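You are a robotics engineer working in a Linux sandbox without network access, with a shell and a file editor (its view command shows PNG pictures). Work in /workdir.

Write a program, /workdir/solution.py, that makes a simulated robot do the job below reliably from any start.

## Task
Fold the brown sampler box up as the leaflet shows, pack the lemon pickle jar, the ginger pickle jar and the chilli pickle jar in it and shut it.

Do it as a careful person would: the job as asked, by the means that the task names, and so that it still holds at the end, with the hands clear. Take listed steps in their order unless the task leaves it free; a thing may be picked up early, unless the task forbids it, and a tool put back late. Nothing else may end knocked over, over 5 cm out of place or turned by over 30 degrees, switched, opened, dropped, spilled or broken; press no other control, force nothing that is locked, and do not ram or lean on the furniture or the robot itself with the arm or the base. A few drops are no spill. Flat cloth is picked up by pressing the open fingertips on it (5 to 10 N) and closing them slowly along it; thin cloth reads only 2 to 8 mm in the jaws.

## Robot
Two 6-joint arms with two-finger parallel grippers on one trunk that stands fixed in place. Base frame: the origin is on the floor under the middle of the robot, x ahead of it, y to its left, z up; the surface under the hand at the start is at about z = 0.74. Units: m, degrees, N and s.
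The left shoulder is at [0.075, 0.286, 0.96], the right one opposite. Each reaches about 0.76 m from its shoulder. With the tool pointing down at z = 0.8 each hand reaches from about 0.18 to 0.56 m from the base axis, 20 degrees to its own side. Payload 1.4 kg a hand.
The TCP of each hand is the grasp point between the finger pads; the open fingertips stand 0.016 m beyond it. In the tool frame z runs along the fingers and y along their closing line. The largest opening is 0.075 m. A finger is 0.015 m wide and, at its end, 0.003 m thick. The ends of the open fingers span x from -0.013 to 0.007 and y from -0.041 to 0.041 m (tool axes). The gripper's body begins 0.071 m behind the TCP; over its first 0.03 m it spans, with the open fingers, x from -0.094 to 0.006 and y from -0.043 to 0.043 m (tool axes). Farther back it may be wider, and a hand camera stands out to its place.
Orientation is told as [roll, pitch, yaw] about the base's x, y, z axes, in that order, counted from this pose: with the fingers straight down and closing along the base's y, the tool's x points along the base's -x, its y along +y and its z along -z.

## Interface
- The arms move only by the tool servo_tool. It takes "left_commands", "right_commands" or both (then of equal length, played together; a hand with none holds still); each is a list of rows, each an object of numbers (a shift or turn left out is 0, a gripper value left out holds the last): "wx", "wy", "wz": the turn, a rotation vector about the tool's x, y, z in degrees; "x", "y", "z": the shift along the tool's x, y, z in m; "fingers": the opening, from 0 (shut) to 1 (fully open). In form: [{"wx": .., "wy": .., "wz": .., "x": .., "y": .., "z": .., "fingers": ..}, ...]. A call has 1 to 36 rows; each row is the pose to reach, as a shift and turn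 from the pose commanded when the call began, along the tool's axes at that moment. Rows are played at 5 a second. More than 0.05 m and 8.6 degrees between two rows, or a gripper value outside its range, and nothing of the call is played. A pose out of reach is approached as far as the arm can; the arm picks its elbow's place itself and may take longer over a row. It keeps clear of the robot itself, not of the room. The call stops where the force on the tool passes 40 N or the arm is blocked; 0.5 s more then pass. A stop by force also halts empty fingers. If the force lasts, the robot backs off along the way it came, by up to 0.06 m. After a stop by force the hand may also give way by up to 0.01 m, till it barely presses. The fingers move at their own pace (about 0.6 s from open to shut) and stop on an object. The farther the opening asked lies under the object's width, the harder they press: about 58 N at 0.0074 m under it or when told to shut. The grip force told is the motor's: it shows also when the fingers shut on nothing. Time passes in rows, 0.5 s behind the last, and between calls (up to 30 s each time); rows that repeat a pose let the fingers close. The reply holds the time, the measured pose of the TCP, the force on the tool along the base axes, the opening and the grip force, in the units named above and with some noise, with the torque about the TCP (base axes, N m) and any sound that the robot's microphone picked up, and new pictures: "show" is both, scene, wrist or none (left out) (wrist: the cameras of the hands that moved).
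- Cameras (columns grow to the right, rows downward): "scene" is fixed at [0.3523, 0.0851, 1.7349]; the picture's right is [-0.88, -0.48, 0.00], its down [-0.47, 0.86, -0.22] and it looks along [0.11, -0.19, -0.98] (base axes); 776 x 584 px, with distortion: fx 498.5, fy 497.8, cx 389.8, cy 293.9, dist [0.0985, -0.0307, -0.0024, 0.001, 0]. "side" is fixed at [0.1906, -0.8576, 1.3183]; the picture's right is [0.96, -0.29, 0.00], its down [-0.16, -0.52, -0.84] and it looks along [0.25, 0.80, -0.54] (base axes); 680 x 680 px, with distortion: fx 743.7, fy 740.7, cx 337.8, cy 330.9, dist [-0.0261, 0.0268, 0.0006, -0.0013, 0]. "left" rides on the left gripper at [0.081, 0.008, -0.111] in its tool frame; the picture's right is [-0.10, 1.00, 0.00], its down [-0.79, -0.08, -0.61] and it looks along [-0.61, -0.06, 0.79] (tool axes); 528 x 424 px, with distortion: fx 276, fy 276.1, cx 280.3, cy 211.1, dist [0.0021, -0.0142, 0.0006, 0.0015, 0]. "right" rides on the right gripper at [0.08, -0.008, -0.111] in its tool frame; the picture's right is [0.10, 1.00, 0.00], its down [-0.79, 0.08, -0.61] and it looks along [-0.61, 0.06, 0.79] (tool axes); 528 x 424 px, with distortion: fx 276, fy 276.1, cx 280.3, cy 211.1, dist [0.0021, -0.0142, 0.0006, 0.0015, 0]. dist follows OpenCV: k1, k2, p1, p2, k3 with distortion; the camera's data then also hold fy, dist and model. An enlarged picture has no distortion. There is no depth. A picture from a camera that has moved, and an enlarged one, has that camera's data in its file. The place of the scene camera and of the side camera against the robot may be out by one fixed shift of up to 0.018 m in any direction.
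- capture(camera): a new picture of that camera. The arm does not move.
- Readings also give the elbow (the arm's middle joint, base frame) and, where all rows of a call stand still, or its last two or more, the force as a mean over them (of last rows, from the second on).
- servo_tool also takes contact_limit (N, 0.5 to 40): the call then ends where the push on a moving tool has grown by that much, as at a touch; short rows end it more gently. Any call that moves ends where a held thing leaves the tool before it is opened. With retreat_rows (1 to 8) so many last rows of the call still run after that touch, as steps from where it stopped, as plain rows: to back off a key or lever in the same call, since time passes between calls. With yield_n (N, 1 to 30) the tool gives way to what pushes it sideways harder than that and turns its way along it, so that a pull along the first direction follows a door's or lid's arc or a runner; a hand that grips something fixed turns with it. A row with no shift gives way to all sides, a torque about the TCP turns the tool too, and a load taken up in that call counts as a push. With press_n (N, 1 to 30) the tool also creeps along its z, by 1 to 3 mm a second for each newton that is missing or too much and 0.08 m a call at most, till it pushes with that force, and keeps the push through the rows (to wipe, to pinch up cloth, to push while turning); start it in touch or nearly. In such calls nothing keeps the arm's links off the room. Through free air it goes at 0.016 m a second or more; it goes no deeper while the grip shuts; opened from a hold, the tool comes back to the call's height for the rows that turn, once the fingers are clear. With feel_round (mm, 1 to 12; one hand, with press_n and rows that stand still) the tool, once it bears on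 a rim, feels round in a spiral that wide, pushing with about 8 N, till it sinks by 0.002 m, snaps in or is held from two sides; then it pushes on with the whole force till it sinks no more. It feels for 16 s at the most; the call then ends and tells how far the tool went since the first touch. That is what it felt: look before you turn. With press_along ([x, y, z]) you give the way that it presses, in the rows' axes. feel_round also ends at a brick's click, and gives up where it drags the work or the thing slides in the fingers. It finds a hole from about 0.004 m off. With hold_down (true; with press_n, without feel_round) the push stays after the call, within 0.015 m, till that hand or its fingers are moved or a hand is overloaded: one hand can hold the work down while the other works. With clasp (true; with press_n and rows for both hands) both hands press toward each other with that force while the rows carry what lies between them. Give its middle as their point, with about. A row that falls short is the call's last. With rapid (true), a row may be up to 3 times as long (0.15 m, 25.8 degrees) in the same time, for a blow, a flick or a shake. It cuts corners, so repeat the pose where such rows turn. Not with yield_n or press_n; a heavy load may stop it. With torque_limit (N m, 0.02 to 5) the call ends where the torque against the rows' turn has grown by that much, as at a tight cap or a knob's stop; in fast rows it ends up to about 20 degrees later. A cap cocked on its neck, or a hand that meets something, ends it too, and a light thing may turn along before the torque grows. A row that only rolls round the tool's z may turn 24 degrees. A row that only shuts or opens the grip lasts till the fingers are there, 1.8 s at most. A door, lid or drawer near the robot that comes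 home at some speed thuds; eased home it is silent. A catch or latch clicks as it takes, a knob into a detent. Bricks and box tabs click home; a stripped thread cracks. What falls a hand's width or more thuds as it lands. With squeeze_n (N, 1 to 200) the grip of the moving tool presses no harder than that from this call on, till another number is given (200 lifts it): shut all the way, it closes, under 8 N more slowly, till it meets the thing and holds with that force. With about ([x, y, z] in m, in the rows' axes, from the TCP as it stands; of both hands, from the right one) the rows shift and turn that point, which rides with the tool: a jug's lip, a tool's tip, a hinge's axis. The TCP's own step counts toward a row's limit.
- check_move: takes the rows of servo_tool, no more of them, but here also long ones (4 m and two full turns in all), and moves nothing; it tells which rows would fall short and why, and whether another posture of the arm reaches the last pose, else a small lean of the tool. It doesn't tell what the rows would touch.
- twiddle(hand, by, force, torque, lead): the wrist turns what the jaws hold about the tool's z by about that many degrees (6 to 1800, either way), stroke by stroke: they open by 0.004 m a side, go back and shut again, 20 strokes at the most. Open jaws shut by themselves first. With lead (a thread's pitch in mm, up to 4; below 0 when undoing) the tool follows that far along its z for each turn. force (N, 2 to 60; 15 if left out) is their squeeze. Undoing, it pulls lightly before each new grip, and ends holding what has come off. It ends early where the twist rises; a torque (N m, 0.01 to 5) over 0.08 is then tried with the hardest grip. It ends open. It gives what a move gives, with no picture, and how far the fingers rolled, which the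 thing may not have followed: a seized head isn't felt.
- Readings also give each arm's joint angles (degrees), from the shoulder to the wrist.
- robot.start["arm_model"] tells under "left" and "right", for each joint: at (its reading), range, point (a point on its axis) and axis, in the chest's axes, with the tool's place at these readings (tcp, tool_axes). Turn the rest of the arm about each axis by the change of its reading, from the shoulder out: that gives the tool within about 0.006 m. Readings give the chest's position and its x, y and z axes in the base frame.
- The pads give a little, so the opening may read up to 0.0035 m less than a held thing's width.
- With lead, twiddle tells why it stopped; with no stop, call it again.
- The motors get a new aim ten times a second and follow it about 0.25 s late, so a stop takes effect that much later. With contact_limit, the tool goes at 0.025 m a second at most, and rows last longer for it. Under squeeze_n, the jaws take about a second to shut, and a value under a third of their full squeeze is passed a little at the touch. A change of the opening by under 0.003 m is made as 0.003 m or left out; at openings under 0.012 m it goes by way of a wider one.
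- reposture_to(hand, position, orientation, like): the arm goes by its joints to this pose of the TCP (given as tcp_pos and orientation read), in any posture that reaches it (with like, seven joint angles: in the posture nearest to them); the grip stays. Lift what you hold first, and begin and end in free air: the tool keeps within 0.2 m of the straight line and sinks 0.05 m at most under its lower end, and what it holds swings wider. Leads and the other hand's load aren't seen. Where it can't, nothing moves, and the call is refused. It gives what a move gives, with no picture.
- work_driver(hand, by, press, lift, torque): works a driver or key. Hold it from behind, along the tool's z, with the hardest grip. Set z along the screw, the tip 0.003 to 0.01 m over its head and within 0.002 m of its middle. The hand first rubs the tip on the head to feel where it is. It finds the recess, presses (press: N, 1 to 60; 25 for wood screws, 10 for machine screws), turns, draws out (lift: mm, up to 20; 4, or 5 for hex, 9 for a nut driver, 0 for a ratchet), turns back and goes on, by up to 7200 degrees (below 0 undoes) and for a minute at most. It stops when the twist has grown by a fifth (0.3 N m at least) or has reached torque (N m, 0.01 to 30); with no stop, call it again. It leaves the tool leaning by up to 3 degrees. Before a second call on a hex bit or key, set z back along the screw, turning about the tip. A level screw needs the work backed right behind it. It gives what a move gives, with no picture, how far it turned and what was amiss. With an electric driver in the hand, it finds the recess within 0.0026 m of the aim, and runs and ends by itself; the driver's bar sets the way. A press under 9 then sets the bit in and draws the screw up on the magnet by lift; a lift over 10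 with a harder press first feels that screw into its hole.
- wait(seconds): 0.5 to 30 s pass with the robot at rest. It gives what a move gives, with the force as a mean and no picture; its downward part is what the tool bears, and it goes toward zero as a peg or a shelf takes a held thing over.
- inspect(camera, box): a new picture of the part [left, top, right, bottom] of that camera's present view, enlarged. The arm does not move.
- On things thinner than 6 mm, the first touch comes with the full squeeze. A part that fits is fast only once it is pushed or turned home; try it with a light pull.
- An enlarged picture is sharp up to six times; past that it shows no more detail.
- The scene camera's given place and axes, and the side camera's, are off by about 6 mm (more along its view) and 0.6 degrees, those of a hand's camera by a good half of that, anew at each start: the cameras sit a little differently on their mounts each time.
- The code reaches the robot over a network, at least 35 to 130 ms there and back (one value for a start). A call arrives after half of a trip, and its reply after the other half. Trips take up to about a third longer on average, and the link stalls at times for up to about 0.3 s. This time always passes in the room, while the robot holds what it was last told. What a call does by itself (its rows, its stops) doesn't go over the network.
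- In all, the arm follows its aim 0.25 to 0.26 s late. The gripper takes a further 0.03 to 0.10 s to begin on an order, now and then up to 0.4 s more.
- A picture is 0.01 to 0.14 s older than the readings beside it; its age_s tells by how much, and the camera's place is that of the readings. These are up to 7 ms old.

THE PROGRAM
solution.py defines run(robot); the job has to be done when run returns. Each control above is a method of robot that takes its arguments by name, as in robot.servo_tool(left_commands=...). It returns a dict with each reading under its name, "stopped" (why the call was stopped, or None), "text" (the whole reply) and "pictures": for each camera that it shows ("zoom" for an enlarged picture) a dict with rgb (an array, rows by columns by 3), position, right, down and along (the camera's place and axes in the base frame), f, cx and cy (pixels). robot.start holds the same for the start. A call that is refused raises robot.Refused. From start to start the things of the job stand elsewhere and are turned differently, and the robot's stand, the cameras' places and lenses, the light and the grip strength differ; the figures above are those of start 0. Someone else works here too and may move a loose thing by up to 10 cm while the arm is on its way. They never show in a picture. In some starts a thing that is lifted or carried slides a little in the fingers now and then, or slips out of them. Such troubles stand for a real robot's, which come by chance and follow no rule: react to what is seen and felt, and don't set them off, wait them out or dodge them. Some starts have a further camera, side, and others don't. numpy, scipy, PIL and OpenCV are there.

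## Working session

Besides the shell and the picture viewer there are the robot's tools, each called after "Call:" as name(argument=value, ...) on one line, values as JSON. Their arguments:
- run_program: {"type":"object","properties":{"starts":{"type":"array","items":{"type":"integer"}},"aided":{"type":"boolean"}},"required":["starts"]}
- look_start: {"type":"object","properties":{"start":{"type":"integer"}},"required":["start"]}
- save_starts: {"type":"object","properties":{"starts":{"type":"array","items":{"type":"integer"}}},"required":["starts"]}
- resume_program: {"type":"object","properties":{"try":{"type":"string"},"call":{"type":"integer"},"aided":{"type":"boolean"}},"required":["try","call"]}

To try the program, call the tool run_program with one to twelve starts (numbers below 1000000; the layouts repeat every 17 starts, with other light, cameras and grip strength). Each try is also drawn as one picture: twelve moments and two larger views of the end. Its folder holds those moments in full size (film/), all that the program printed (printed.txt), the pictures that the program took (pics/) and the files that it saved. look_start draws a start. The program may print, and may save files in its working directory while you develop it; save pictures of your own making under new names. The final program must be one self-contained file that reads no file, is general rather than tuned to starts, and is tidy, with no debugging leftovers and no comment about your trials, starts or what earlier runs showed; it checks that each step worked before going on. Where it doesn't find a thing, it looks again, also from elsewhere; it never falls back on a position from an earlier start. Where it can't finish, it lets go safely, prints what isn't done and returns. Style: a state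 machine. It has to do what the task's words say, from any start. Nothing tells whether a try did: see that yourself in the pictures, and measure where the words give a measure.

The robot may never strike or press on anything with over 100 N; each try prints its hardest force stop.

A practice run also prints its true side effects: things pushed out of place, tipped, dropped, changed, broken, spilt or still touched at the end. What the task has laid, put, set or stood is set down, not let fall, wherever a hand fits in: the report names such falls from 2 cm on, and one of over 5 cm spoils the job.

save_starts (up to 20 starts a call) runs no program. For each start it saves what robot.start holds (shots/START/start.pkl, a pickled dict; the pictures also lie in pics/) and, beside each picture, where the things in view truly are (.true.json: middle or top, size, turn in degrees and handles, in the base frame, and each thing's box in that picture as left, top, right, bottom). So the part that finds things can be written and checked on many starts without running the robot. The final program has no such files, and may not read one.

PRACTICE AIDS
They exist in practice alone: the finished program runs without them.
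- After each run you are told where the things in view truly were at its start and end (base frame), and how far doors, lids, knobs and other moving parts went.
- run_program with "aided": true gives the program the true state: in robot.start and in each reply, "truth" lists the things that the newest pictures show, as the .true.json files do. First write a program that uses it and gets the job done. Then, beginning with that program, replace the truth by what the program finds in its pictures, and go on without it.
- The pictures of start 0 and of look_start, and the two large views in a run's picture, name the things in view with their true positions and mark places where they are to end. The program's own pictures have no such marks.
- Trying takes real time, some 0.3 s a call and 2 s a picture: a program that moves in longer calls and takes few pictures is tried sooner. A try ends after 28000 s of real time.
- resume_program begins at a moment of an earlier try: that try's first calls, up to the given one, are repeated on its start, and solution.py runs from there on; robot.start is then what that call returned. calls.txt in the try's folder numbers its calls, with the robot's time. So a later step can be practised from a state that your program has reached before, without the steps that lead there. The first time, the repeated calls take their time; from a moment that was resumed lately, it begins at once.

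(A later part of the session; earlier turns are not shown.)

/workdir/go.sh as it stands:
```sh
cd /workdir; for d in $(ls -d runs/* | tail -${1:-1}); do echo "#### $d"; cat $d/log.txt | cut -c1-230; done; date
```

```bash
cd /workdir && cat src/m5_job.py | head -290
```

```text
# ---------------------------------------------------------------- the job

# Where the box is worked on (x, y, heading), so that both arms reach the part in hand.
EAR_PLACE = (0.402, -0.05, 55)
ROLL_PLACE = (0.335, -0.125, 53)
TIP_PLACE = (0.41, -0.03, 48)
WING_PLACE = (0.415, -0.03, 60)
SHUT_PLACE = (0.396, -0.028, 75)
POCKETS = ((33, -10), (-32, -40), (-32, 20))


class Job(Hands):
    """The state machine: each state does one step, checks it and names the next state."""

    def survey(self):
        for hand in HANDS:
            self.rest(hand)
        self.search(np.arange(-180, 180, 5))
        self.see_jars('scene')
        for hand, views in (('right', ((40, 0, 35), (20, 20, -35))), ('left', ((60, 20, 35), (90, 30, -35)))):
            for u, v, lean in views:
                tip = self.tracker.box.point((u, v, 130))
                tip[:2] = np.clip(tip[:2], (0.34, -0.07), (0.42, 0.05))
                R = facing(self.arms[hand].radial(tip), 15) @ rot([1, 0, 0], lean * 0.6) @ rot(UP, lean)
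                self.travel(hand, Aim(tip, R, 75))
                self.see_jars(hand)
            self.rest(hand)
        return self.clear_table

    def swept(self, *places):
        """The points of the table that the box, as it is now, passes over on its way to these places."""
        surface = self.tracker.surface()
        return cKDTree(np.vstack([lying(*at).point(surface)[:, :2] for place in places for at in self.way_to(place)]))

    def clear_table(self):
        """Moves those jars aside that stand where the blank is going to be worked on."""
        for _ in range(5):
            self.find_jars(LIDS)
            swept = self.swept(EAR_PLACE, ROLL_PLACE)
            in_the_way = [jar for jar in LIDS if swept.query(self.tracker.jar(jar)[:2])[0] < 0.031]
            if not in_the_way:
                return self.side_walls
            for jar in sorted(in_the_way, key=lambda jar: -self.tracker.jar(jar)[:2].sum()):
                self.shift_jar(jar, swept)
            for hand in HANDS:
                self.rest(hand)
        raise Trouble('the jars stay in the way')

    # ---- side walls

    def side_walls(self):
        """Chooses a wall that is still to be raised, and the place on it where the right hand has most room."""
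        todo = [s for s in (-1, 1) if SIDES[s] + ' wall' not in self.done]
        if not todo:
            return self.back_ears
        planner, options = self.planner('right', 74), []
        for top, u, s in itertools.product((145, 135), (0, -25, 25, -50, 50), todo):
            crease = self.side(s, u)
            aims = [crease.finger(np.array([-14, 0, z]), 87, 74) for z in (60, 0)] + [self.clawing(crease, np.zeros(3), top + 3, 45)]
            room = min(25, planner.rate(aims, ignore=('table', 'card')))
            options.append((room - (145 - top) + self.tracker.angle(SIDES[s] + ' wall'), s, u, top))
        room, *self.hook = max(options, key=lambda option: option[0])
        if room < 0 and len(todo) == 2:
            return self.pull_blank
        require(room > -30, 'the side wall is out of reach')
        return self.claw_wall

    def pull_blank(self):
        """Draws the flat blank closer, with both fingertips on the table behind its far edge or its front edge."""
        def behind(pitch, gap, z, newtons=0):
            tip = self.tracker.box.point(np.add(edge, np.multiply(outward, gap)) + UP * z)
            return Aim(tip, facing(bearing(self.tracker.box.axes @ outward), pitch), 75, -UP * newtons)

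        offset = self.tracker.box.local(lying(*EAR_PLACE).origin)
        edge, outward = min((((-72, -131, 0), (0, -1, 0)), ((192.6, 0, 0), (1, 0, 0))), key=lambda option: offset @ option[1])
        stroke = np.clip(-offset @ outward, 30, 130)
        ways = [(hand, pitch) for pitch in (10, 20, 30, 40) for hand in ('right', 'left') if self.planner(hand, 75).rate(
            [behind(pitch, 24, 60), behind(pitch, 24, 0), behind(pitch, -stroke, 0)], ignore=('table', 'card', 'leaflet', 'arm')) > 3]
        require(ways, 'the blank is out of reach')
        hand, pitch = ways[0]
        self.approach(hand, lambda: behind(pitch, 18, 60), 'scene')
        self.go(hand, [behind(pitch, 18, z) for z in (25, 12, 6, 2)] + [behind(pitch, 18, 1, 4)] * 2)
        level = self.tracker.box.local(self.arms[hand].pose.tip)[2]
        self.go(hand, [behind(pitch, gap, level, 3) for gap in steps(18, 6 - stroke, 6)] + [behind(pitch, 10 - stroke, z) for z in (level, 15, 70)])
        self.tracker.put(*self.tracker.box.point(np.multiply(outward, -stroke))[:2], self.tracker.heading, 12)
        self.locate('scene', hand)
        self.rest(hand)
        return self.clear_table

    @staticmethod
    def clawing(crease, tip, lean, gap):
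        """The jaws shut on a wall's width, the inner finger pressed into the crease; less so, once the wall has risen."""
        k = ramp(lean, 105, 140)
        return crease.finger(tip, lean, gap, 0, force=-way(90 + 14 * k) * (27 - 5 * k))

    def claw_wall(self):
        """One finger stands in the crease, the other hooks the wall's edge, and the hand leans inward. The wall
        keeps half of that bend; once it stands steeply enough, the closing jaws turn it upright between them."""
        def stand(x, z, gap, newtons=0, lean=86.5):
            return crease.finger(np.array([x, 0, z]), lean, gap, force=-UP * newtons)._replace(at=None)

        def inner_tip():
            return crease.local(arm.pose.tip) - way(86.5 - 90) * arm.width / 2

        (s, u, top), arm = self.hook, self.arms['right']
        wall = SIDES[s] + ' wall'
        if self.tracker.angle(wall) < 5:
            self.approach('right', lambda: self.side(s, u).finger(np.array([-14, 0, 60]), 86.5, 73.5), 'scene')
        else:
            self.approach('right', lambda: self.side(s, u).finger(np.array([-14, 0, 40]), 86.5, 73.5))
        crease = self.side(s, u)
        self.go('right', [stand(-14, z, 73.5) for z in (25, 12, 6, 3)] + [stand(-14, 2, 73.5, n) for n in (5, 10, 10)])
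        level = inner_tip()[2]
        self.go('right', [stand(-10, level, 61.5, 12)] + [stand(-3, level, 49.5, n) for n in (12, 12, 27, 27)])
        self.tracker.loosen(2, **{wall: 15})
        self.squeeze('right', 24)
        if arm.width < 8:
            return self.bend_wall
        width, tip = arm.width, inner_tip()
        self.go('right', [self.clawing(crease, tip, lean, width) for lean in [88.5] + steps(88.5, top, 6) + [top] * 2])
        held = arm.width > width - 12
        self.go('right', [crease.finger(tip, top, 57.5, force=-UP * 10)] * 2 + [crease.finger(tip + UP * 5, top, 59.5)]
                + [crease.finger(tip + (-9, 0, 8), lean, 68) for lean in steps(top, 86.5)] + [stand(-14, 40, 73.5)], squeeze_n=200)
        self.tracker.expect(wall, self.tracker.angle(wall) / 2 + 26 * held, 12)
        return self.claw_wall

    def bend_wall(self):
        """Pinches the upright wall and bends it far enough inward that it stays up."""
        s, u, _ = self.hook
        wall, crease = SIDES[s] + ' wall', self.side(s, u)
        self.go('right', [crease.astride(88, 14, 3), crease.astride(88, 14, 15)], squeeze_n=200)
        self.pinch('right', crease.astride(88, 0, 15), 1, 4.5, f'the {wall}')
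        self.tracker.expect(wall, 86, 3)
        self.tracker.loosen(4)
        self.locate('right')
        self.carry('right', EAR_PLACE)
        crease = self.side(s, self.tracker.box.local(self.arms['right'].pose.tip)[0])
        self.go('right', [crease.astride(angle, 0, 15) for angle in steps(88, 145)])
        self.rig.wait(15)
        require(self.arms['right'].width > 1, f'the {wall} slipped out of the jaws')
        self.go('right', [crease.astride(angle, 0, 15) for angle in steps(145, 82)] + [crease.astride(82, 30, r) for r in (17, 25, 95)])
        self.tracker.expect(wall, 72, 7)
        self.tracker.loosen(4)
        self.locate('right', 'scene')
        require(self.tracker.angle(wall) > 62, f'the {wall} does not stay up')
        self.done.add(wall)
        return self.side_walls

    # ---- ears

    def back_ears(self):
        self.place_tray(EAR_PLACE)
        self.hold_down('left', 165, 20, 25)
        for s in SIDES:
            self.fold_ear('right', f'{SIDES[s]} back ear', lambda: self.back_ear_aims(s), 84)
        self.lift_off('left')
        return self.front_ears

    def place_tray(self, place):
        """Brings the tray back to its place, should it have slid away."""
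        if np.abs((self.way_to(place)[0] - place) / (0.01, 0.012, 4)).max() > 1:
            self.take_far_wall()
            self.carry('right', place)
            self.let_go('right')

    def front_ears(self):
        self.rest('left')
        self.take_far_wall()
        self.press_far_wall(84, 12)
        self.fold_ear('left', 'near front ear', self.near_front_ear_aims, 62)
        self.fold_ear('left', 'far front ear', self.far_front_ear_aims, 70)
        self.press_far_wall(84, 0)
        return self.roll_front

    def fold_ear(self, hand, ear, aims, least):
        if ear not in self.done:
            self.approach(hand, lambda: aims()[0])
            self.go(hand, aims())
            self.tracker.loosen(2, **{ear.split()[0] + ' wall': 6})
            require(self.measure(ear, (least + 8, 50, 10), hand, 'scene') > least, f'the {ear} does not stay in')
            self.done.add(ear)

    def at_ear(self, s, end, along, inside, height=26, gap=0, lean=86, pitch=0, yaw=0, push=(0, 0)):
        """The inner fingertip, told from the hinge of an ear at the back (end -1) or the front (end 1)."""
        wall, crease, beyond = self.tracker.angle(SIDES[s] + ' wall'), self.side(s, end * 83.2), ALONG * -end
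        inward, (c, n) = way(wall + 90), cs(pitch)
        tip = way(wall) * height + inward * inside + beyond * along
        aim = crease.aim(tip, -way(lean) * c - ALONG * n, rot(np.cross(beyond, inward), yaw) @ ALONG, gap, beyond * push[0] + inward * push[1], tip)
        return aim._replace(tip=aim.tip + aim.R[:, 1] * np.sign(aim.R[:, 1] @ crease.axes[:, 0]) * gap / 2000)

    def back_ear_aims(self, s):
        """One finger sweeps the ear round and squeezes it against the side wall, which the other finger backs.
        The hand leans away from the ear at first, so that it pushes low down and does not tip the wall over."""
        def sweep(angle, height=26):
            c, n = cs(angle)
            return self.at_ear(s, -1, 45 * c + 12 * ramp(angle, 50, 100), np.interp(angle, (70, 150), (45, 40)) * n - 5 * c, height,
                               np.interp(angle, (20, 75, 100, 150), (0, 58, 57, 36)), np.interp(angle, (-20, 15, 30, 80), (82, 67, 67, 86)),
                               np.interp(angle, (20, 80), (10 - 10 * s, 28)), np.interp(angle, (10, 45, 60, 100), (22, 48, 48, 0)), np.array([-n, c]) * 2.5 * ramp(angle, 0, 60))

        def astride(along, inside, gap, pitch=28, height=24):
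            return self.at_ear(s, -1, along, inside, height, gap, pitch=pitch)

        return [sweep(-20, 75), sweep(-20, 45)] + [sweep(angle) for angle in [-20] + steps(-20, 150, 10)] \
            + [astride(-30, 20, 32), astride(-41, 12, 24)] + [astride(-41, 4.5, 6)._replace(opening=0)] * 5 \
            + [astride(-41, 14, 26)] * 2 + [astride(-41, 14, 26, 25, 55), astride(-35, 14, 26, 15, 80)]

    def near_front_ear_aims(self):
        def sweep(angle, height=26):
            c, n = cs(angle)
            inside = 43 * n - 5 * c
            return self.at_ear(1, 1, 44 * c + 8 * ramp(angle, 0, 70), inside, height, max(0, inside + 12), np.interp(angle, (30, 110), (60, 86)),
                               10 - 6 * ramp(angle, 0, 70), 0, np.array([-n, c]) * 2.5 * ramp(angle, 0, 60))

        return [sweep(-20, 75), sweep(-20, 45)] + [sweep(angle) for angle in [-20] + steps(-20, 140, 10) + [140] * 4] \
            + [self.at_ear(1, 1, -27, 30, height, 42, pitch=pitch) for height, pitch in ((26, 4), (50, 8), (75, 14))]

    def far_front_ear_aims(self):
        """The shut fingers draw the ear in and press it against its wall, which the other hand holds."""
        def sweep(angle, height=28):
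            c, n = cs(angle)
            crease = self.front(-84 + 46 * n - 14 * max(c, 0) + 9 * ramp(angle, 100, 150))
            return crease.jaws((46 * c - 3.3, 0, height), 75, 0, np.interp(angle, (0, 90, 140), (32, 26, 33)), np.array([-n, c, 0]) * 3 * ramp(angle, 0, 60))

        return [sweep(-15, 80), sweep(-15, 50)] + [sweep(angle) for angle in [-15] + steps(-15, 165, 10) + [165] * 4 + steps(165, 115)] + [sweep(115, 85)]

    # ---- front wall

    def roll_front(self):
        def behind(front, roll, lean, gap=0, radius=33):
            """The inner finger behind the inner wall, with the front wall at one angle and the roll at another."""
            tip = way(front) * 49.1 + way(front + roll / 2) * 6.9 + way(front + roll) * radius + way(front + roll - 90) * 3
            return self.front(25).finger(tip, lean, gap, pitch=16)

        def beside(angle, up=0):
            """The shut fingers outside the near wall, which has to stand as upright as it can for its ear to be caught."""
            return self.side(1, 45).jaws(way(angle) * 38 + way(angle - 90) * 5 + UP * up, min(angle, 86) / 2 + 40, 0)

        def low(u, z):
            return self.front(25).jaws((u - 86.5, 0, z - HALF), 47, 0, 18)

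        self.take_far_wall()
        self.carry('right', ROLL_PLACE)
        self.approach('left', lambda: beside(40, 45))
        self.go('left', [beside(40)] + [beside(angle) for angle in steps(40, 96) + [96] * 3 + steps(96, 55, 3)] + [beside(40), beside(40, 45)])
        self.tracker.expect('near wall', 73, 4)
        self.approach('left', lambda: low(205, 70))
        grip = self.arms['right'].pose
        self.go('right', [raised(grip, 26)._replace(R=rot(self.tracker.box.axes[:, 1], -6) @ grip.R)], pace=0.25)
        self.go('left', [low(212, 40), low(210, 11), low(168, 9)])
        self.go('right', [raised(grip, 12)], pace=0.3)
        self.press_far_wall(76, 15)
        self.go('left', [behind(a, 10 + a * 0.13, 47 + a * 0.13, 0, 23 + 10 * ramp(a, 55, 90)) for a in steps(5, 90, 7)])
        self.press_far_wall(88, 15)
        self.go('left', [behind(90, roll, 60, min(60, (roll - 22) * 1.2)) for roll in steps(22, 90)])
        self.go('left', [behind(90, roll, 60, 60) for roll in (100, 112, 112, 100, 88, 88) * 4])
        self.go('left', [behind(90, 90 + 45 * k, 60 + 25 * k, 60 - 23 * k) for k in np.linspace(0, 1, 8)])
        self.go('left', [behind(90, 135 + 40 * k, 85 + 5 * k, 37 - 24 * k) for k in np.linspace(0, 1, 8)])
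        self.pinch('left', Aim(), 7.5, 12, 'the rolled front wall')
        self.pinching.add('left')
        for name, angle in (('front', 90), ('top', 64), ('inner', 116), ('near wall', 89), ('far wall', 89), ('near front ear', 90), ('far front ear', 90)):
            self.tracker.expect(name, angle, 2)
        self.locate('left')
        self.go('left', [self.on_roll(25, 20, 13, 16)] * 2 + [self.on_roll(42, 20, 13, 35)] + [self.on_roll(42, 20, 8.3, 35)] * 4)
        self.press_far_wall(88, 0)
        self.let_go('right')
        return self.lock_front

    def lock_front(self):
        """The left hand keeps the roll together while the right fingertips press its tabs into the slots."""
        def on_top(z, newtons=0):
            return self.tracker.box.aim((81.5, -48, z), (0, 0.1, -1), (-1, 0, 0), 0, -UP * newtons)

        self.approach('right', lambda: on_top(85))
        self.rig.heard = ''
        self.go('right', [on_top(z) for z in (66, 60, 56)] + [on_top(53, n) for n in (4, 8, 12)])
        for newtons in (18, 23, 27, 29, 31, 31, 33, 33):
            if 'click' not in self.rig.heard:
                self.go('right', [on_top(52, newtons - 2), on_top(52, newtons)])
                self.rig.wait(2)
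        self.go('right', [on_top(55), on_top(100)])
        require('click' in self.rig.heard, 'the tabs did not click into their slots')
        self.tracker.expect('top', 78, 0.5)
        self.tracker.expect('inner', 101, 0.5)
        self.rest('right')
        self.let_go('left')
        return self.back_wall

    # ---- back wall, wings and flap

    def tipper(self):
```

```bash
cd /workdir && cat src/m5_job.py | tail -n +291; cat src/m6_run.py
```

```text
        """A function that tips the tray, which the left hand holds, about a line across it: it gives the tray's
        frame and the hand's aim. The tray slides on the table meanwhile, so that the hand stays within reach."""
        box, aim_for = self.tracker.box, self.grip_on_box('left')

        def tipped(angle, hinge):
            c, s = cs(angle)
            axes, edge = box.axes @ rot(ALONG, -angle), box.point((hinge + (83 - hinge) * (1 - c) + 30 * s, 0, 0))
            tray = Frame(edge - axes[:, 0] * hinge / 1000, axes)
            return tray, aim_for(tray)._replace(at=edge - box.axes[:, 0] * 0.049)
        return tipped

    def back_wall(self):
        """Tips the tray up onto its back wall, which lies on the table."""
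        self.take_front_wall()
        self.carry('left', TIP_PLACE)
        tipped = self.tipper()
        course = [(a, 6 * ramp(a, 0, 25)) for a in steps(0, 89, 5) + [89] * 6] + [(a, 2 * ramp(a, 40, 89)) for a in steps(89, 0, 6)]
        self.go('left', [tipped(angle, -86.5)[1]._replace(force=-UP * newtons) for angle, newtons in course])
        require(self.arms['left'].width > 7, 'the box slipped out of the jaws')
        self.tracker.loosen(4)
        require(self.measure('back', (35, 18, 0), 'scene', 'left') > 6, 'the back wall does not stay bent')
        return self.crease_lid

    def on_flap(self, lid, v, lean, opening, out=0):
        """The jaws astride the flap of a lid in this frame, leaning at an angle to the table."""
        slope = math.degrees(math.atan2(-lid.axes[2, 0], lid.axes[2, 2]))
        return withdrawn(lid.crease((-298.4, v, 0), (-1, 0, 0), ALONG).astride(lean - slope, opening, 18, 25), out)

    def crease_lid(self):
        """The left hand offers the flap to the right one, which bends the lid over while it keeps the back wall down."""
        def offered(opening, out=0):
            return self.on_flap(self.tracker.panel('lid'), -20, self.slope() + self.tracker.angle('flap') + 25, opening, out)

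        self.take_front_wall()
        self.carry('left', WING_PLACE)
        tipped, flat = self.tipper(), self.tracker.box
        self.go('left', [tipped(angle, 88)[1] for angle in steps(0, -25, 5)])
        try:
            self.tracker.box = tipped(-25, 88)[0]
            self.tracker.loosen(3, back=8, lid=4)
            self.approach('right', lambda: offered(70, 55), 'scene')
            self.go('right', [offered(70), offered(40), offered(12)])
            self.pinch('right', offered(0), 1, 4.5, 'the flap')
        finally:
            self.tracker.box = flat
        start = -25, self.tracker.angle('back'), self.tracker.angle('lid')
        course = [*np.linspace(start, (0, 15, 70), 7), *np.linspace((0, 15, 70), (15, 0, 114), 7), *[(15, 0, 114)] * 6,
                  *np.linspace((15, 0, 114), (0, 32, 56), 7)]
        ways = {'left': [], 'right': []}
        for angle, back, lid in course:
            tray, aim = tipped(angle, 88 if angle < 0 else -135.4)
            ways['left'].append(aim)
            ways['right'].append(self.on_flap(self.tracker.panel('lid', tray, back=back, lid=lid), -20, back + lid - angle, 0))
        self.rig.move(ways)
        last = ways['right'][-1]._replace(opening=30)
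        self.go('right', [last] * 2 + [withdrawn(last, 45)])
        self.tracker.expect('back', 35, 9)
        self.tracker.loosen(3, flap=4)
        require(self.measure('lid', (58, 35, 5), 'scene', 'right', 'left') > 30, 'the lid does not stay bent')
        return self.wings

    def lid(self, slope=None):
        """The frame of the lid as it stands, or as it would stand if it were pushed to this slope."""
        back, lid = self.tracker.angle('back'), self.tracker.angle('lid')
        change = 0 if slope is None else slope - back - lid
        return self.tracker.panel('lid', back=back + 0.25 * change, lid=lid + 0.75 * change)

    def slope(self):
        return self.tracker.angle('back') + self.tracker.angle('lid')

    def wings(self):
        self.take_front_wall()
        self.carry('left', WING_PLACE)
        for s in SIDES:
            wing = SIDES[s] + ' wing'
            if self.tracker.angle(wing) < 50:
                self.bend_wing(s)
            for _ in range(3):
                if wing not in self.done:
                    self.squeeze_wing(s)
            require(wing in self.done, f'the {wing} does not stay in')
        return self.flap

    def bend_wing(self, s):
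        wing = SIDES[s] + ' wing'

        def on_wing(angle, opening, slope=70, out=0):
            tip = self.lid(slope).crease((-257, s * 77, 0), (0, s, 0), (-1, 0, 0)).point(way(angle) * 20)
            crease = self.lid(70).crease((-257, s * 77, 0), (0, s, 0), (-1, 0, 0))
            return withdrawn(crease.aim(np.zeros(3), -ALONG, -way(angle), opening)._replace(tip=tip), out)

        self.approach('right', lambda: on_wing(self.tracker.angle(wing), 60, self.slope(), 70))
        angle, slope = self.tracker.angle(wing), self.slope()
        self.go('right', [on_wing(angle, 60, slope)] + [on_wing(angle, 60 - 45 * k, slope + (70 - slope) * k) for k in (0.3, 0.6, 1)])
        self.pinch('right', on_wing(angle, 0), 1, 4.5, f'the {wing}')
        self.go('right', [on_wing(a, 0) for a in steps(angle, 138) + [138] * 2 + steps(138, 75)] + [on_wing(75, 16)] * 2 + [on_wing(75, 25, out=70)])
        self.tracker.expect(wing, 72, 8)
        self.tracker.loosen(2, back=5, lid=7)
        self.locate('scene', 'right')
        require(self.tracker.angle(wing) > 50, f'the {wing} does not stay bent')

    def squeeze_wing(self, s):
        """One finger stays behind the lid while the other sweeps the wing over and squeezes it flat against the lid."""
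        wing = SIDES[s] + ' wing'

        def astride(v, inner, outer, newtons=0, out=0):
            aim = self.lid(min(self.slope(), 78)).aim((0, 0, 0), (1, 0, 0), (0, -s, 0), inner - outer, (0, -s * newtons, 0))
            return aim._replace(tip=self.lid().point((-253 - out, s * v, (inner + outer) / 2)))

        self.approach('right', lambda: astride(112, 33, -20, out=80))
        self.go('right', [astride(112, 33, -20)])
        self.go('right', [astride(*step) for step in ((90, 33, -20, 1), (78, 33, -16, 3), (66, 30, -12, 3.5), (56, 26, -8, 3.5),
                                                     (50, 19, -5, 3), (45, 13, -3, 2), (40, 11, -3, 2))], pace=0.25)
        self.go('right', [astride(40, 4.5, -1.5)._replace(opening=0)] * 8)
        flat = 2 < self.arms['right'].width < 9
        self.go('right', [astride(56, 15, -10), astride(80, 30, -15), astride(104, 30, -15), astride(104, 30, -15, out=90)])
        self.tracker.expect(wing, 91 if flat else 80, 4)
        self.tracker.loosen(2, back=3, lid=5)
        self.locate('scene', 'right')
        if flat and self.tracker.angle(wing) > 86:
            self.done.add(wing)

    def flap(self):
        def on_flap(slope, lean, opening, out=0):
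            return self.on_flap(self.lid(slope), 25, lean, opening, out)

        def standing(opening, out=0):
            return on_flap(self.slope(), self.slope() + self.tracker.angle('flap') - 8, opening, out)

        self.take_front_wall()
        self.rest('right')
        self.carry('left', SHUT_PLACE)
        if self.tracker.angle('flap') < 55:
            self.approach('right', lambda: standing(70, 55))
            self.go('right', [standing(70), standing(40), standing(12)])
            lean = 68 + self.tracker.angle('flap')
            self.pinch('right', on_flap(68, lean, 0), 1, 4.5, 'the flap')
            self.go('right', [on_flap(*at, 0) for at in np.vstack([np.linspace((68, lean), (22, 160), 12), np.linspace((22, 160), (45, 120), 6)])]
                    + [on_flap(45, 120, 20)] * 2 + [on_flap(45, 120, 30, 60)])
            self.tracker.expect('flap', 70, 7)
            self.tracker.loosen(2, back=5, lid=9)
            self.rest('right')
            self.locate('scene', 'left')
            require(self.tracker.angle('flap') > 55, 'the flap does not stay bent')
        self.let_go('left')
        return self.pack

    # ---- jars and lid

    def packed(self, jar):
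        return np.abs(self.tracker.box.local(self.tracker.jar(jar))[:2]).max() < 68

    def pack(self):
        for hand in HANDS:
            self.rest(hand)
        self.find_jars([jar for jar in LIDS if jar not in self.done])
        for _ in range(8):
            outside = [jar for jar in LIDS if not self.packed(jar)]
            if not outside:
                return self.shut
            taken = [self.tracker.box.local(self.tracker.jar(jar))[:2] for jar in LIDS if jar not in outside]
            pocket = max(POCKETS, key=lambda pocket: min([50] + [np.linalg.norm(other - pocket) for other in taken]))
            target = self.tracker.box.point((*pocket, 3)), self.tracker.heading - 90
            moves = [(move.pitch, jar, move) for jar in outside if (move := self.plan_move(jar, [target]))]
            if moves:
                self.pack_jar(*min(moves)[1:])
            else:
                self.shift_jar(max(outside, key=lambda jar: self.grasps(jar)[:1]), self.swept(SHUT_PLACE))
        raise Trouble('the jars do not stay in the box')

    def pack_jar(self, jar, move):
        if self.pick(jar, move):
            self.set_down(jar, move)
            self.tracker.loosen(1)
            require(jar in self.see_jars(move.hand) | self.see_jars('scene') and self.packed(jar), f'the {jar} jar is not in the box')
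            self.done.add(jar)

    def shut(self):
        """The right hand raises the back wall and brings the lid down; the left tucks the flap in and presses the lid home."""
        def at_back(u, z, lean=16, newtons=0):
            crease = self.tracker.box.crease((-86.5, 0, HALF), (-1, 0, 0), ALONG)
            return crease.finger(np.array([-86.5 - u, 0, z - HALF]), lean, -75, pitch=8, force=unit([-1, 0, -0.3]) * newtons)

        def at_front(u, z, lean=50, force=None):
            return self.front().jaws((u - 86.5, 0, z - HALF), lean, 0, 22, force)

        def at_flap(gape, angle, out=0, newtons=0):
            u, _, z = (-86.5, 0, 50.4) + way(gape) * 163 + way(gape - angle) * 25 + way(gape - angle + 90) * (HALF + out)
            return at_front(u, z, 40, -unit([1, 0, 0.15]) * newtons)

        self.approach('left', lambda: at_front(125, 80))
        self.go('left', [at_front(115, 44), at_front(87, 44)], pace=0.5)
        self.tracker.loosen(1)
        self.approach('right', lambda: at_back(-210, 25, 26))
        self.go('right', [at_back(-180, 11, 19)] + [at_back(u, z) for u, z in ((-160, 11), (-140, 11), (-122, 11), (-119, 19), (-116, 27))])
        push = ((-112, 31, 2), (-108, 33, 3), (-104, 34, 4), (-100, 34, 5), (-96, 34, 6), (-92, 34, 7), (-88, 34, 7), (-88, 34, 7))
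        self.rig.move({'left': [at_front(87, 44, force=np.array([-n, 0, 0])) for _, _, n in push],
                       'right': [at_back(u, z, 16, n) for u, z, n in push]})
        self.go('right', [at_back(-88, 34, lean, 6) for lean in steps(16, 56, 5)])
        self.go('left', [at_front(u, 44) for u in (92, 100, 125)] + [at_front(135, 60)])
        self.tracker.expect('back', 89, 2)
        self.tracker.expect('lid', 70, 7)
        self.tracker.loosen(6, flap=4)
        self.locate('left', 'scene')
        gape, flap = 180 - self.slope(), self.tracker.angle('flap')
        require(gape < 32 and min(self.tracker.angle(SIDES[s] + ' wing') for s in SIDES) > 75, 'the wings did not go in')
        self.go('left', [at_front(120, 100, 48), at_flap(gape, flap, 15), at_flap(gape, flap, 2)]
                + [at_flap(gape, angle, 0, min(4, (angle - flap) / 9)) for angle in steps(flap, 108)]
                + [at_flap(angle, 108 - (gape - angle) / 4, 0, 4) for angle in steps(gape, 12, 4)])
        self.go('right', [at_back(-88, 34, lean, 3) for lean in steps(56, 68, 4)])
        self.go('left', [at_front(100, 66, 40), at_front(105, 110, 60), at_front(62, 110, 70)]
                + [at_front(62, z, 70) for z in (90, 80, 70, 62, 56, 53)] + [at_front(62, 53, 70, -UP * 8)] * 2)
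        self.rig.move({'left': [at_front(62, 80, 70), at_front(130, 130, 70)], 'right': [at_back(-100, 45, 66), at_back(-140, 80, 60)]})
        return self.inspect

    def inspect(self):
        for hand in HANDS:
            self.rest(hand)
        for name, angle in (('back', 88), ('lid', 90), ('flap', 88)):
            self.tracker.expect(name, angle, 4)
        self.tracker.loosen(4)
        self.locate('scene')
        require(self.slope() > 172, 'the lid does not stay shut')
        return None
    # ---- the machine

    def free_hands(self):
        """Lets go of whatever the hands hold, without dropping it, and draws them back."""
        for hand, arm in self.arms.items():
            pose, holds = arm.pose, arm.grip > 8 and arm.width > 1
            if holds and arm.width > 36 and pose.tip[2] > TABLE + 0.02:
                self.go(hand, [raised(pose, 11 - (pose.tip[2] - TABLE) * 1000)], contact_limit=12)
                pose = arm.pose
            if self.planner(hand, arm.width).gaps(arm.q[None])['card'][0] < 0.03 or pose.tip[2] < TABLE + 0.05:
                pose = pose._replace(opening=min(arm.width + 12, 75) if holds else None)
                self.go(hand, [pose] * 3 + [withdrawn(pose, 30), raised(withdrawn(pose, 30), 50)], squeeze_n=200)
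        self.pinching.clear()

    def recover(self):
        self.free_hands()
        for hand in HANDS:
            self.rest(hand)
        self.tracker.loosen(10, **{name: 10 for name in NAMES[1:] if self.tracker.angle(name) > 10})
        self.locate('scene')

    def work(self, state):
        failures = collections.Counter()
        while state:
            try:
                state = state()
            except Trouble as trouble:
                print(f'{state.__name__}: {trouble}')
                failures[state.__name__] += 1
                if failures[state.__name__] > 2:
                    return
                self.recover()


def run(robot):
    job = Job(robot)
    job.work(job.survey)
```

```bash
cd /workdir && cat src/dev.py; cat off2.py; cat src/dry.py; cat x4.py x5.py
```

```text
# ================================================================ development harness
import builtins, pickle, glob, os, time as _time, traceback, inspect as _ins
np.set_printoptions(precision=0, suppress=True, linewidth=200)
_log = open('log.txt', 'w')
def print(*a): builtins.print(*a, file=_log, flush=True)
TRUE = {'front wall': 'front', 'wall top': 'top', 'inner wall': 'inner', 'back wall': 'back', 'lid': 'lid', 'lid flap': 'flap'}
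for _a, _b in (('left', 'far'), ('right', 'near')):
    TRUE.update({_a + ' side': _b + ' wall', _a + ' front ear': _b + ' front ear', _a + ' back ear': _b + ' back ear', _a + ' lid wing': _b + ' wing'})
def short(n): return ''.join(w[0] for w in n.split()[:-1]).upper() + n.split()[-1][:3 if ' ' not in n else 2]
class Proxy:
    def __init__(s, robot): s.robot, s.start, s.n, s.last, s.truth = robot, robot.start, 0, robot.start, {}
    def __getattr__(s, name):
        def call(**k):
            r = getattr(s.robot, name)(**k); s.n += 1
            if 'time' in r: s.last = r
            if name in ('capture', 'inspect') and 'truth' in r: s.truth = {t['name']: t for t in r['truth']}
            odd = [l for l in r['text'].split('\n') if not l.startswith(('left_', 'right_', 'chest', 'time', 'left joints', 'right joints', 'stops so far'))]
            if name != 'servo_tool': odd = [l for l in odd if 'heard' in l or 'stopped' in l]
            if odd: print('   !', where(), ' | '.join(odd).replace('out of reach, approached as far as the arm can', 'OOR').replace('; the commanded pose is now the measured one', '').replace(' (the readings are from after the stop)', '')[:200])
            return r
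        return call
def where():
    f = _ins.currentframe(); out = []
    while f:
        if hasattr(Job, f.f_code.co_name) and f.f_code.co_name not in ('go', 'look', 'locate', 'work', 'see_jars', 'explain', 'measure'): out.append('%s:%d' % (f.f_code.co_name, f.f_lineno))
        f = f.f_back
    return out[0].split(':')[0] + '<' + out[1] if len(out) > 1 and hasattr(Hands, out[0].split(':')[0]) else out[0] if out else ''
class D: job = None; k = 0; state = ''; quiet = False
def overlay(view, fit, text):
    tr, p = D.job.tracker, view.picture; im = p.rgb[:, :, ::-1].copy(); eye = tr.eye(view)
    panel, flat = tr.outline.visible(tr.x[6:20], tr.box.local(eye.origin))[:2]; Rs, ts = unfold(tr.x[6:20])
    X = eye.local(tr.box.point(np.einsum('nij,nj->ni', Rs[panel], flat) + ts[panel])) / 1000
    for uv in np.clip(p.pixels(X[X[:, 2] > .03]), -99, 9999): cv2.circle(im, (int(uv[0] * 4), int(uv[1] * 4)), 4, (0, 255, 0) if fit else (0, 0, 255), -1, cv2.LINE_AA, 2)
    im = cv2.resize(im, (528, int(im.shape[0] * 528 / im.shape[1])), interpolation=cv2.INTER_AREA)[:424]
    cv2.putText(im, text, (3, 36), 0, .6, (0, 255, 255), 1, cv2.LINE_AA); cv2.imwrite('a%03d.png' % D.k, im); D.k += 1
def compare():
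    tr, T = D.job.tracker, D.job.rig.robot.truth; out = ''
    for n, m in TRUE.items():
        t = T.get('brown sampler box ' + n)
        if t and (abs(t['now'] - D.seen.get(m, (0, 0))[0]) > 2 or abs(tr.angle(m) - t['now'] - D.seen.get(m, (0, 0))[1]) > 2.5):
            out += ' %s=%.0f%+.0f' % (short(m), t['now'], tr.angle(m) - t['now']); D.seen[m] = t['now'], tr.angle(m) - t['now']
    b = T.get('brown sampler box')
    if b:
        e = np.r_[(tr.x[:2] - b['centre'][:2]) * 1000, tr.heading - b['yaw'] + 90]; at = np.r_[np.array(b['centre'][:2]) * 1000, b['yaw'] - 90, b['tilt']]
        if np.abs(at - D.seen.get('at', 0)).max() > 2.5: out += ' box(%.0f %.0f %.0f t%.0f)' % tuple(at); D.seen['at'] = at
        if np.abs(e - D.seen.get('e', 0)).max() > 2: out += ' err(%.0f %.0f %.1f)' % tuple(e); D.seen['e'] = e
    return out
D.seen = {}
_observe, _move = Tracker.observe, Rig.move
def observe(tr, view):
    fit = _observe(tr, view); text = where()
    if text.startswith('search') or D.quiet: return fit
    s = 'NONE' if fit is None else 's%.2f z%.0f' % (np.average(fit['support'], weights=fit['weight']), fit['surprise']); c = compare()
    if c or fit is None or fit['surprise'] > 20 or D.state in WATCH: print('  a%d %s %s %s%s' % (D.k, view.camera[0].upper(), text, s, c))
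    overlay(view, fit, text); return fit
def move(rig, ways, *a, **k):
    try: _move(rig, ways, *a, **k)
    finally:
        if D.state in WATCH and not where().startswith('travel'):
            B = rig.tracker.box
            for h in ways:
                arm = rig.arms[h]; extra = ''
                if WATCH[D.state]:
                    cam = WATCH[D.state] if WATCH[D.state] != 'hand' else h; extra = 'a%d' % D.k
                    x, P, post = rig.tracker.x.copy(), rig.tracker.P.copy(), dict(rig.tracker.posture)
                    overlay(rig.view(cam, B.point((-40, 0, 30)), .2), None, where()); extra += compare()
                    rig.tracker.x, rig.tracker.P, rig.tracker.posture = x, P, post
                print('    %s %s tip%s F%s w%.1f g%.0f %s' % (where(), h[0], B.local(arm.pose.tip), arm.force @ B.axes, arm.width, arm.grip, extra))
_locate, _explain = Hands.locate, Hands.explain
def explain(job, views, slide, crease, guesses):
    r = _explain(job, views, slide, crease, guesses); D.tried.append('%d:%.1f/%.2f' % (slide, *r[:2])); return r
def locate(job, *cameras, crease=None, guesses=(None,)):
    tr = job.tracker; views = {c: job.view(c) for c in cameras}; T = {TRUE[n[18:]]: t['now'] for n, t in job.rig.robot.truth.items() if n[18:] in TRUE}
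    if crease:
        keep = [(v.camera, {k: a for k, a in v.picture.__dict__.items() if k not in ('warmth', 'redness', 'light')}, v.carrier.origin, v.carrier.axes, v.mount, v.modes) for v in views.values()]
        pickle.dump((crease, guesses, tr.x, tr.P, keep, T), open('m%03d.pkl' % D.k, 'wb'))
    job.view, D.quiet, D.tried, ok = views.get, True, [], None
    try: _locate(job, *cameras, crease=crease, guesses=guesses); ok = True
    finally:
        D.quiet = False; del job.view; c = compare(); text = where()
        if c or len(D.tried) > 1 or crease or D.state in WATCH:
            print('  a%d %s %s %s%s%s' % (D.k, ''.join(c[0].upper() for c in cameras), text, ' '.join(D.tried), ' [%s %.0f]' % (crease, tr.angle(crease)) if crease else '', c))
        for v in views.values(): overlay(v, ok, text)
D.tried = []
Tracker.observe, Rig.move, Hands.locate, Hands.explain = observe, move, locate, explain
def run(robot):
    proxy = Proxy(robot)
    if robot.start['time'] > .5:
        num = os.getcwd().split('start')[-1]; best = None
        for f in sorted(glob.glob('/workdir/runs/*_start%s/snap*.pkl' % num)):
            n, state, last, blob = pickle.load(open(f, 'rb'))
            d = abs(last['time'] - robot.start['time']) * .002 + sum(np.linalg.norm(np.array(last[h + '_tcp_pos']) - robot.start[h + '_tcp_pos']) for h in HANDS)
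            if state != 'exp' and (best is None or d <= best[0]): best = d, f, n, state, blob
        print('resumed', round(best[0], 4), best[1]); proxy.n, state = best[2:4]
        job = Job.__new__(Job); job.rig = Rig.__new__(Rig); job.tracker = Tracker(); blob = pickle.loads(best[4])
        job.depth = .7; job.pinch_radius = 21; job.__dict__.update(blob['job']); job.tracker.__dict__.update(blob['tracker']); job.rig.__dict__.update(blob['rig'])
        job.rig.robot, job.rig.tracker = proxy, job.tracker; job.arms = job.rig.arms = {}
        for h, d in blob['arms'].items():
            arm = job.arms[h] = Arm.__new__(Arm); arm.__dict__.update(d); arm.tracker = job.tracker
            arm.chain = Chain.__new__(Chain); arm.chain.__dict__.update(d['chain'])
        state = FROM or state
    else: job, state = Job(proxy), 'survey'
    D.job = job
    def wrapped(name):
        method = getattr(job, name)
        def state():
            D.state = name
            blob = dict(job={k: v for k, v in job.__dict__.items() if k not in ('rig', 'tracker', 'arms') and not callable(v)},
                        tracker={k: v for k, v in job.tracker.__dict__.items() if k != 'outline'},
                        rig={k: v for k, v in job.rig.__dict__.items() if k not in ('robot', 'tracker', 'arms')},
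                        arms={h: {k: (v.__dict__ if k == 'chain' else v) for k, v in a.__dict__.items() if k != 'tracker'} for h, a in job.arms.items()})
            pickle.dump((proxy.n, name, {k: v for k, v in proxy.last.items() if k != 'pictures'}, pickle.dumps(blob)), open('snap%03d.pkl' % proxy.n, 'wb'))
            print('== %s call %d t%.0f cpu%.0f' % (name, proxy.n, proxy.last['time'], _time.process_time()))
            if name == STOP: raise SystemExit
            try: return method()
            except Trouble as t:
                tb = [f for f in traceback.extract_tb(t.__traceback__) if hasattr(Job, f.name)]
                print('TROUBLE', t, [(f.name, f.lineno) for f in tb])
                for cam in ('scene', 'left', 'right'):
                    overlay(job.rig.view(cam, job.tracker.box.point((0, 0, 30)), .3), None, 'TROUBLE'); print('  a%d %s' % (D.k - 1, compare()))
                if not RECOVER: raise SystemExit
                raise
        state.__name__ = name
        return state
    for name in STATES: setattr(job, name, wrapped(name))
    try: job.work(getattr(job, state))
    except SystemExit: pass
    except Exception: print(traceback.format_exc()[-900:])
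    print('END call %d t%.0f cpu%.0f' % (proxy.n, proxy.last['time'], _time.process_time()))
STATES = 'survey clear_table pull_blank side_walls claw_wall bend_wall back_ears front_ears roll_front lock_front back_wall crease_lid wings flap pack shut inspect'.split()
WATCH, STOP, FROM, RECOVER = {}, None, None, False
import pickle,sys,glob,json
exec(''.join(open('/workdir/src/'+f).read()+'\n\n' for f in ('m0_geo.py','m1_box.py','m2_see.py','m3_rig.py','m4_hands.py','m5_job.py')))
np.set_printoptions(precision=0,suppress=True,linewidth=200)
class Fake:
    def __init__(s,i): s.start=pickle.load(open(f'/workdir/shots/{i}/start.pkl','rb'))
job=Job(Fake(0)); tr=job.tracker
def park(h,aim=None):
    a=job.arms[h]; aim=aim or REST[h]; a.q=a.solve(aim)[0]; a.reading=a.command=(aim.tip,aim.R)
    if aim.opening is not None: a.width=aim.opening
def mk(place,**ang):
    tr.put(*place,1)
    for k,v in ang.items(): tr.expect(k.replace('_',' '),v,1)
def chk(h,aims,show=False):
    a=job.arms[h]; q=None; Q=[]; M=[]; W=[]; w=0
    for aim in aims:
        if aim.tip is None: continue
        q,m,(t,R)=a.solve(aim,q); w=w if aim.opening is None else aim.opening
        q,m=a.chain.inverse(t,R,q); Q.append(q); M.append(min(m,q[2]/RAD-8)); W.append(w)
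    P=job.planner(h,max(W)); G={k:round(g.min()*1000) for k,g in P.gaps(np.array(Q)).items()}
    if show:
        for q,m,w in zip(Q,M,W): print('  ',np.degrees(q),round(m),{k:round(g[0]*1000) for k,g in job.planner(h,w).gaps(q[None]).items() if g[0]<.025})
    k=int(np.argmin(M))
    return round(M[k]),G,np.degrees(Q[k])
def brief(r): return 'm%d '%r[0]+(str(r[2]) if r[0]<6 else '')+' '.join('%s%d'%(k[:2],v) for k,v in r[1].items() if v<15 and k not in('card','table'))
for h in HANDS: park(h)
def load(f):
    n,state,last,blob=pickle.load(open(f,'rb')); blob=pickle.loads(blob)
    job.__dict__.update(blob['job']); tr.__dict__.update(blob['tracker'])
    for h,d in blob['arms'].items():
        a=job.arms[h]; c=a.chain; a.__dict__.update(d); a.chain=c; c.__dict__.update(d['chain'])
_B=np.array([[2,19,-114,11],[-75,16,-88,45],[22,18,-158,22],[92,0,-137,23],[-2,26,-75,32.]]); _B=np.vstack([_B,_B*[1,-1,1,1]])/1000
def body(aim):
    C=aim.tip+_B[:,:3]@aim.R.T; d=np.maximum([-.1,-.43,.807]-C,C-[.15,.43,.852]); return round((np.linalg.norm(np.maximum(d,0),axis=1)+np.minimum(d.max(1),0)-_B[:,3]).min()*1000)
# offline dry run: perfect robot that teleports; reports joint margins and gaps per move
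exec(open('/workdir/off2.py').read())
import inspect as _i
OFF=sum(open('/workdir/src/'+f).read().count('\n')+2 for f in ('m0_geo.py','m1_box.py','m2_see.py','m3_rig.py','m4_hands.py'))
def require(c,p): pass
def move(s,ways,**k):
    fr=[f for f in _i.stack() if hasattr(Job,f.function) and not hasattr(Hands,f.function)][0]
    for h,aims in ways.items():
        a=job.arms[h]; A=[x for x in aims if x.tip is not None]
        for x in aims:
            if x.opening is not None: a.width=max(x.opening,2)
        a.grip=30
        if not A: continue
        r=chk(h,[A[0]._replace(opening=a.width if A[0].opening is None else A[0].opening)]+A[1:]); park(h,A[-1]._replace(opening=None))
        if r[0]<6 or min(v for k,v in r[1].items() if k not in('card','table'))<12: print('  %s:%d %s %s'%(fr.function,fr.lineno-OFF,h[0],brief(r)))
    s.heard='click'
Rig.move=move; Rig.wait=lambda s,t:None
Hands.travel=lambda s,h,goal,carrying=None: s.go(h,[goal])
Hands.see_jars=lambda s,c:set(LIDS); Hands.look=lambda s,c:True; Hands.search=lambda s,h:None
def dry(first,last,place,**ang):
    for n in NAMES[1:]: tr.expect(n,0,1)
    mk(place,**ang); job.done=set(); job.pinching=set(); st=getattr(job,first)
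    for h in HANDS: park(h)
    while st:
        n=st.__name__; st=st()
        if n==last: break
WALLS=dict(near_wall=76,far_wall=76); EARS=dict(WALLS,near_back_ear=92,far_back_ear=92,near_front_ear=80,far_front_ear=80)
TRAY=dict(EARS,near_wall=90,far_wall=90,near_front_ear=90,far_front_ear=90,front=90,top=80,inner=100)
exec(sys.argv[1])
def tell(self,t,names=('back wall','lid','lid flap'),cams=('scene',)):
    T={}
    for c in cams:
        r=self.rig.robot.capture(camera=c); T.update({t['name'][18:]:t for t in r['truth']}); cv2.imwrite('x%02d_%s.png'%(D.k,c),r['pictures'][c]['rgb'][:,:,::-1])
    D.k+=1; B=self.tracker.box; b=T.get('',{})
    print(t,{k:round(T[k]['now']) for k in names if k in T},np.array(b.get('centre',0))*1000,b.get('tilt'),*['%s tip%s F%s w%.1f g%.0f'%(h[0],B.local(a.pose.tip),a.force@B.axes,a.width,a.grip) for h,a in self.arms.items() if h in HH])
HH=['left']
def tell(self,t,names=('back wall','lid','lid flap'),cams=('scene',)):
    T={}
    for c in cams:
        r=self.rig.robot.capture(camera=c); T.update({t['name'][18:]:t for t in r['truth']}); cv2.imwrite('x%02d_%s.png'%(D.k,c),r['pictures'][c]['rgb'][:,:,::-1])
    D.k+=1; B=self.tracker.box; b=T.get('',{})
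    print(t,{k:round(T[k]['now']) for k in names if k in T},np.array(b.get('centre',0))*1000,b.get('tilt'),*['%s tip%s F%s w%.1f g%.0f'%(h[0],B.local(a.pose.tip),a.force@B.axes,a.width,a.grip) for h,a in self.arms.items() if h in HH])
HH=['left']
def exp(self):
    self.take_front_wall()
    self.carry('left', TIP_PLACE)
    box, aim_for = self.tracker.box, self.grip_on_box('left')
    def tipped(angle, hinge, newtons=0):
        c, s = cs(angle)
        axes, edge = box.axes @ rot(ALONG, -angle), box.point((hinge + (83 - hinge) * (1 - c) + 30 * s, 0, 0))
        return aim_for(Frame(edge - axes[:, 0] * hinge / 1000, axes))._replace(force=-UP * newtons, at=edge - box.axes[:, 0] * (135.4 + hinge) / 1000)
    for a0,a1 in ((0,25),(25,50),(50,72),(72,94),(94,50),(50,0)):
        self.go('left', [tipped(a, -135.4, 2 * ramp(a, 0, 30)) for a in steps(a0, a1, 5)]); tell(self,a1,cams=('scene','left'))
Job.exp=exp; FROM='exp'; STATES.append('exp')
```

```bash
cd /workdir && ./go.sh 1; ls runs/093_start13 | tr '\n' ' '
```

```text
#### runs/093_start13
resumed 0.0007 /workdir/runs/090_start13/snap176.pkl
== back_wall call 176 t343 cpu1
  a0 L approach<take_front_wall:1132 0:8.7/0.85 fro=90+1 top=80-2 inn=99+2 Fwa=89-0 FFea=90+0 FBea=90-4 Nwa=89-0 NFea=90-1 NBea=90-2 box(330 -129 53 t0) err(5 7 -0.7)
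  a1 SL carry<back_wall:1573 0:17.0/0.62 15:17.1/0.63 box(407 -34 48 t0) err(1 5 -0.0)
  a3 SL back_wall:1579 0:16.9/0.66 15:16.9/0.66 [back 15] fro=90-2 inn=102-1 bac=15-0 box(410 -32 47 t1)
== crease_lid call 187 t361 cpu4
    carry<crease_lid:1593 l tip[77. 22. 12.] F[ 1. -2.  4.] w8.6 g55 a5 box(411 -35 60 t0) err(0 8 -13.2)
  a6 SL carry<crease_lid:1593 0:23.8/0.75 err(2 5 -0.9)
    crease_lid:1595 l tip[77.  7. 12.] F[-1.  2.  1.] w8.6 g55 a8 bac=20-4 box(411 -37 60 t23)
  a9 SR approach<crease_lid:1599 0:28.0/0.87 lid=-3+1 err(-1 3 -0.7)
    crease_lid:1600 r tip[-309.  -22.   64.] F[ 0.  0. -1.] w12.2 g0 a11
    pinch<crease_lid:1601 r tip[-309.  -22.   64.] F[ 1. -0.  0.] w2.1 g55 a12
    crease_lid:1612 l tip[83.  6. 13.] F[-0. -4.  0.] w8.4 g55 a13 top=77+1 inn=104-3 lid=67-69 box(412 -36 60 t0) err(1 6 -0.7)
    crease_lid:1612 r tip[-136.  -21.  208.] F[ 4. -2.  2.] w2.1 g55 a14
    crease_lid:1614 r tip[-137.    0.  247.] F[-1.  1. -3.] w30.0 g0 a15 lid=53-54
  a16 SRL crease_lid:1617 0:29.1/0.68 [lid 51] lid=53-2
== wings call 208 t384 cpu8
  a19 R approach<bend_wing:1650 0:6.7/0.84 NBea=88+2
    bend_wing:1652 r tip[-174.   97.  135.] F[3. 1. 1.] w15.2 g0 
    pinch<bend_wing:1653 r tip[-173.   97.  135.] F[ 2. -0. -0.] w2.1 g55 
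    bend_wing:1654 r tip[-180.   82.  206.] F[ 1.  1. -2.] w25.1 g0 
  a20 SR bend_wing:1657 0:29.2/0.85 lid=46+0 fla=-2+1 Nwi=67-3
  a22 R approach<squeeze_wing:1668 0:6.9/0.84
    squeeze_wing:1669 r tip[-169.  110.  131.] F[ 0. -0.  1.] w53.0 g0 
    squeeze_wing:1670 r tip[-171.   44.  130.] F[-2.  6.  0.] w14.8 g6 
    squeeze_wing:1672 r tip[-175.   45.  128.] F[-0.  1.  0.] w3.0 g55 
    squeeze_wing:1674 r tip[-204.  105.  216.] F[ 1.  1. -2.] w45.0 g0 
  a23 SR squeeze_wing:1677 0:22.9/0.65 15:23.1/0.68 fro=90-5 lid=46-5 Nwi=95+3 box(420 -37 62 t1)
  a25 R approach<bend_wing:1650 0:0.0/0.00 15:0.0/0.00 0:12.4/0.94 0:12.4/0.94 0:12.4/0.94 0:12.4/0.94 0:0.0/0.00
TROUBLE the box is not to be seen [('wings', 1635), ('bend_wing', 1650), ('approach', 1072), ('locate', 1900), ('locate', 1059)]
  a26 
  a27 
  a28 
END call 231 t431 cpu15
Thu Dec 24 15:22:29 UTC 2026
a000.png a001.png a002.png a003.png a004.png a005.png a006.png a007.png a008.png a009.png a010.png a011.png a012.png a013.png a014.png a015.png a016.png a017.png a018.png a019.png a020.png a021.png a022.png a023.png a024.png a025.png a026.png a027.png a028.png calls.txt film film.png log.txt m003.pkl m016.pkl pics printed.txt snap176.pkl snap187.pkl snap208.pkl solution.py 
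```

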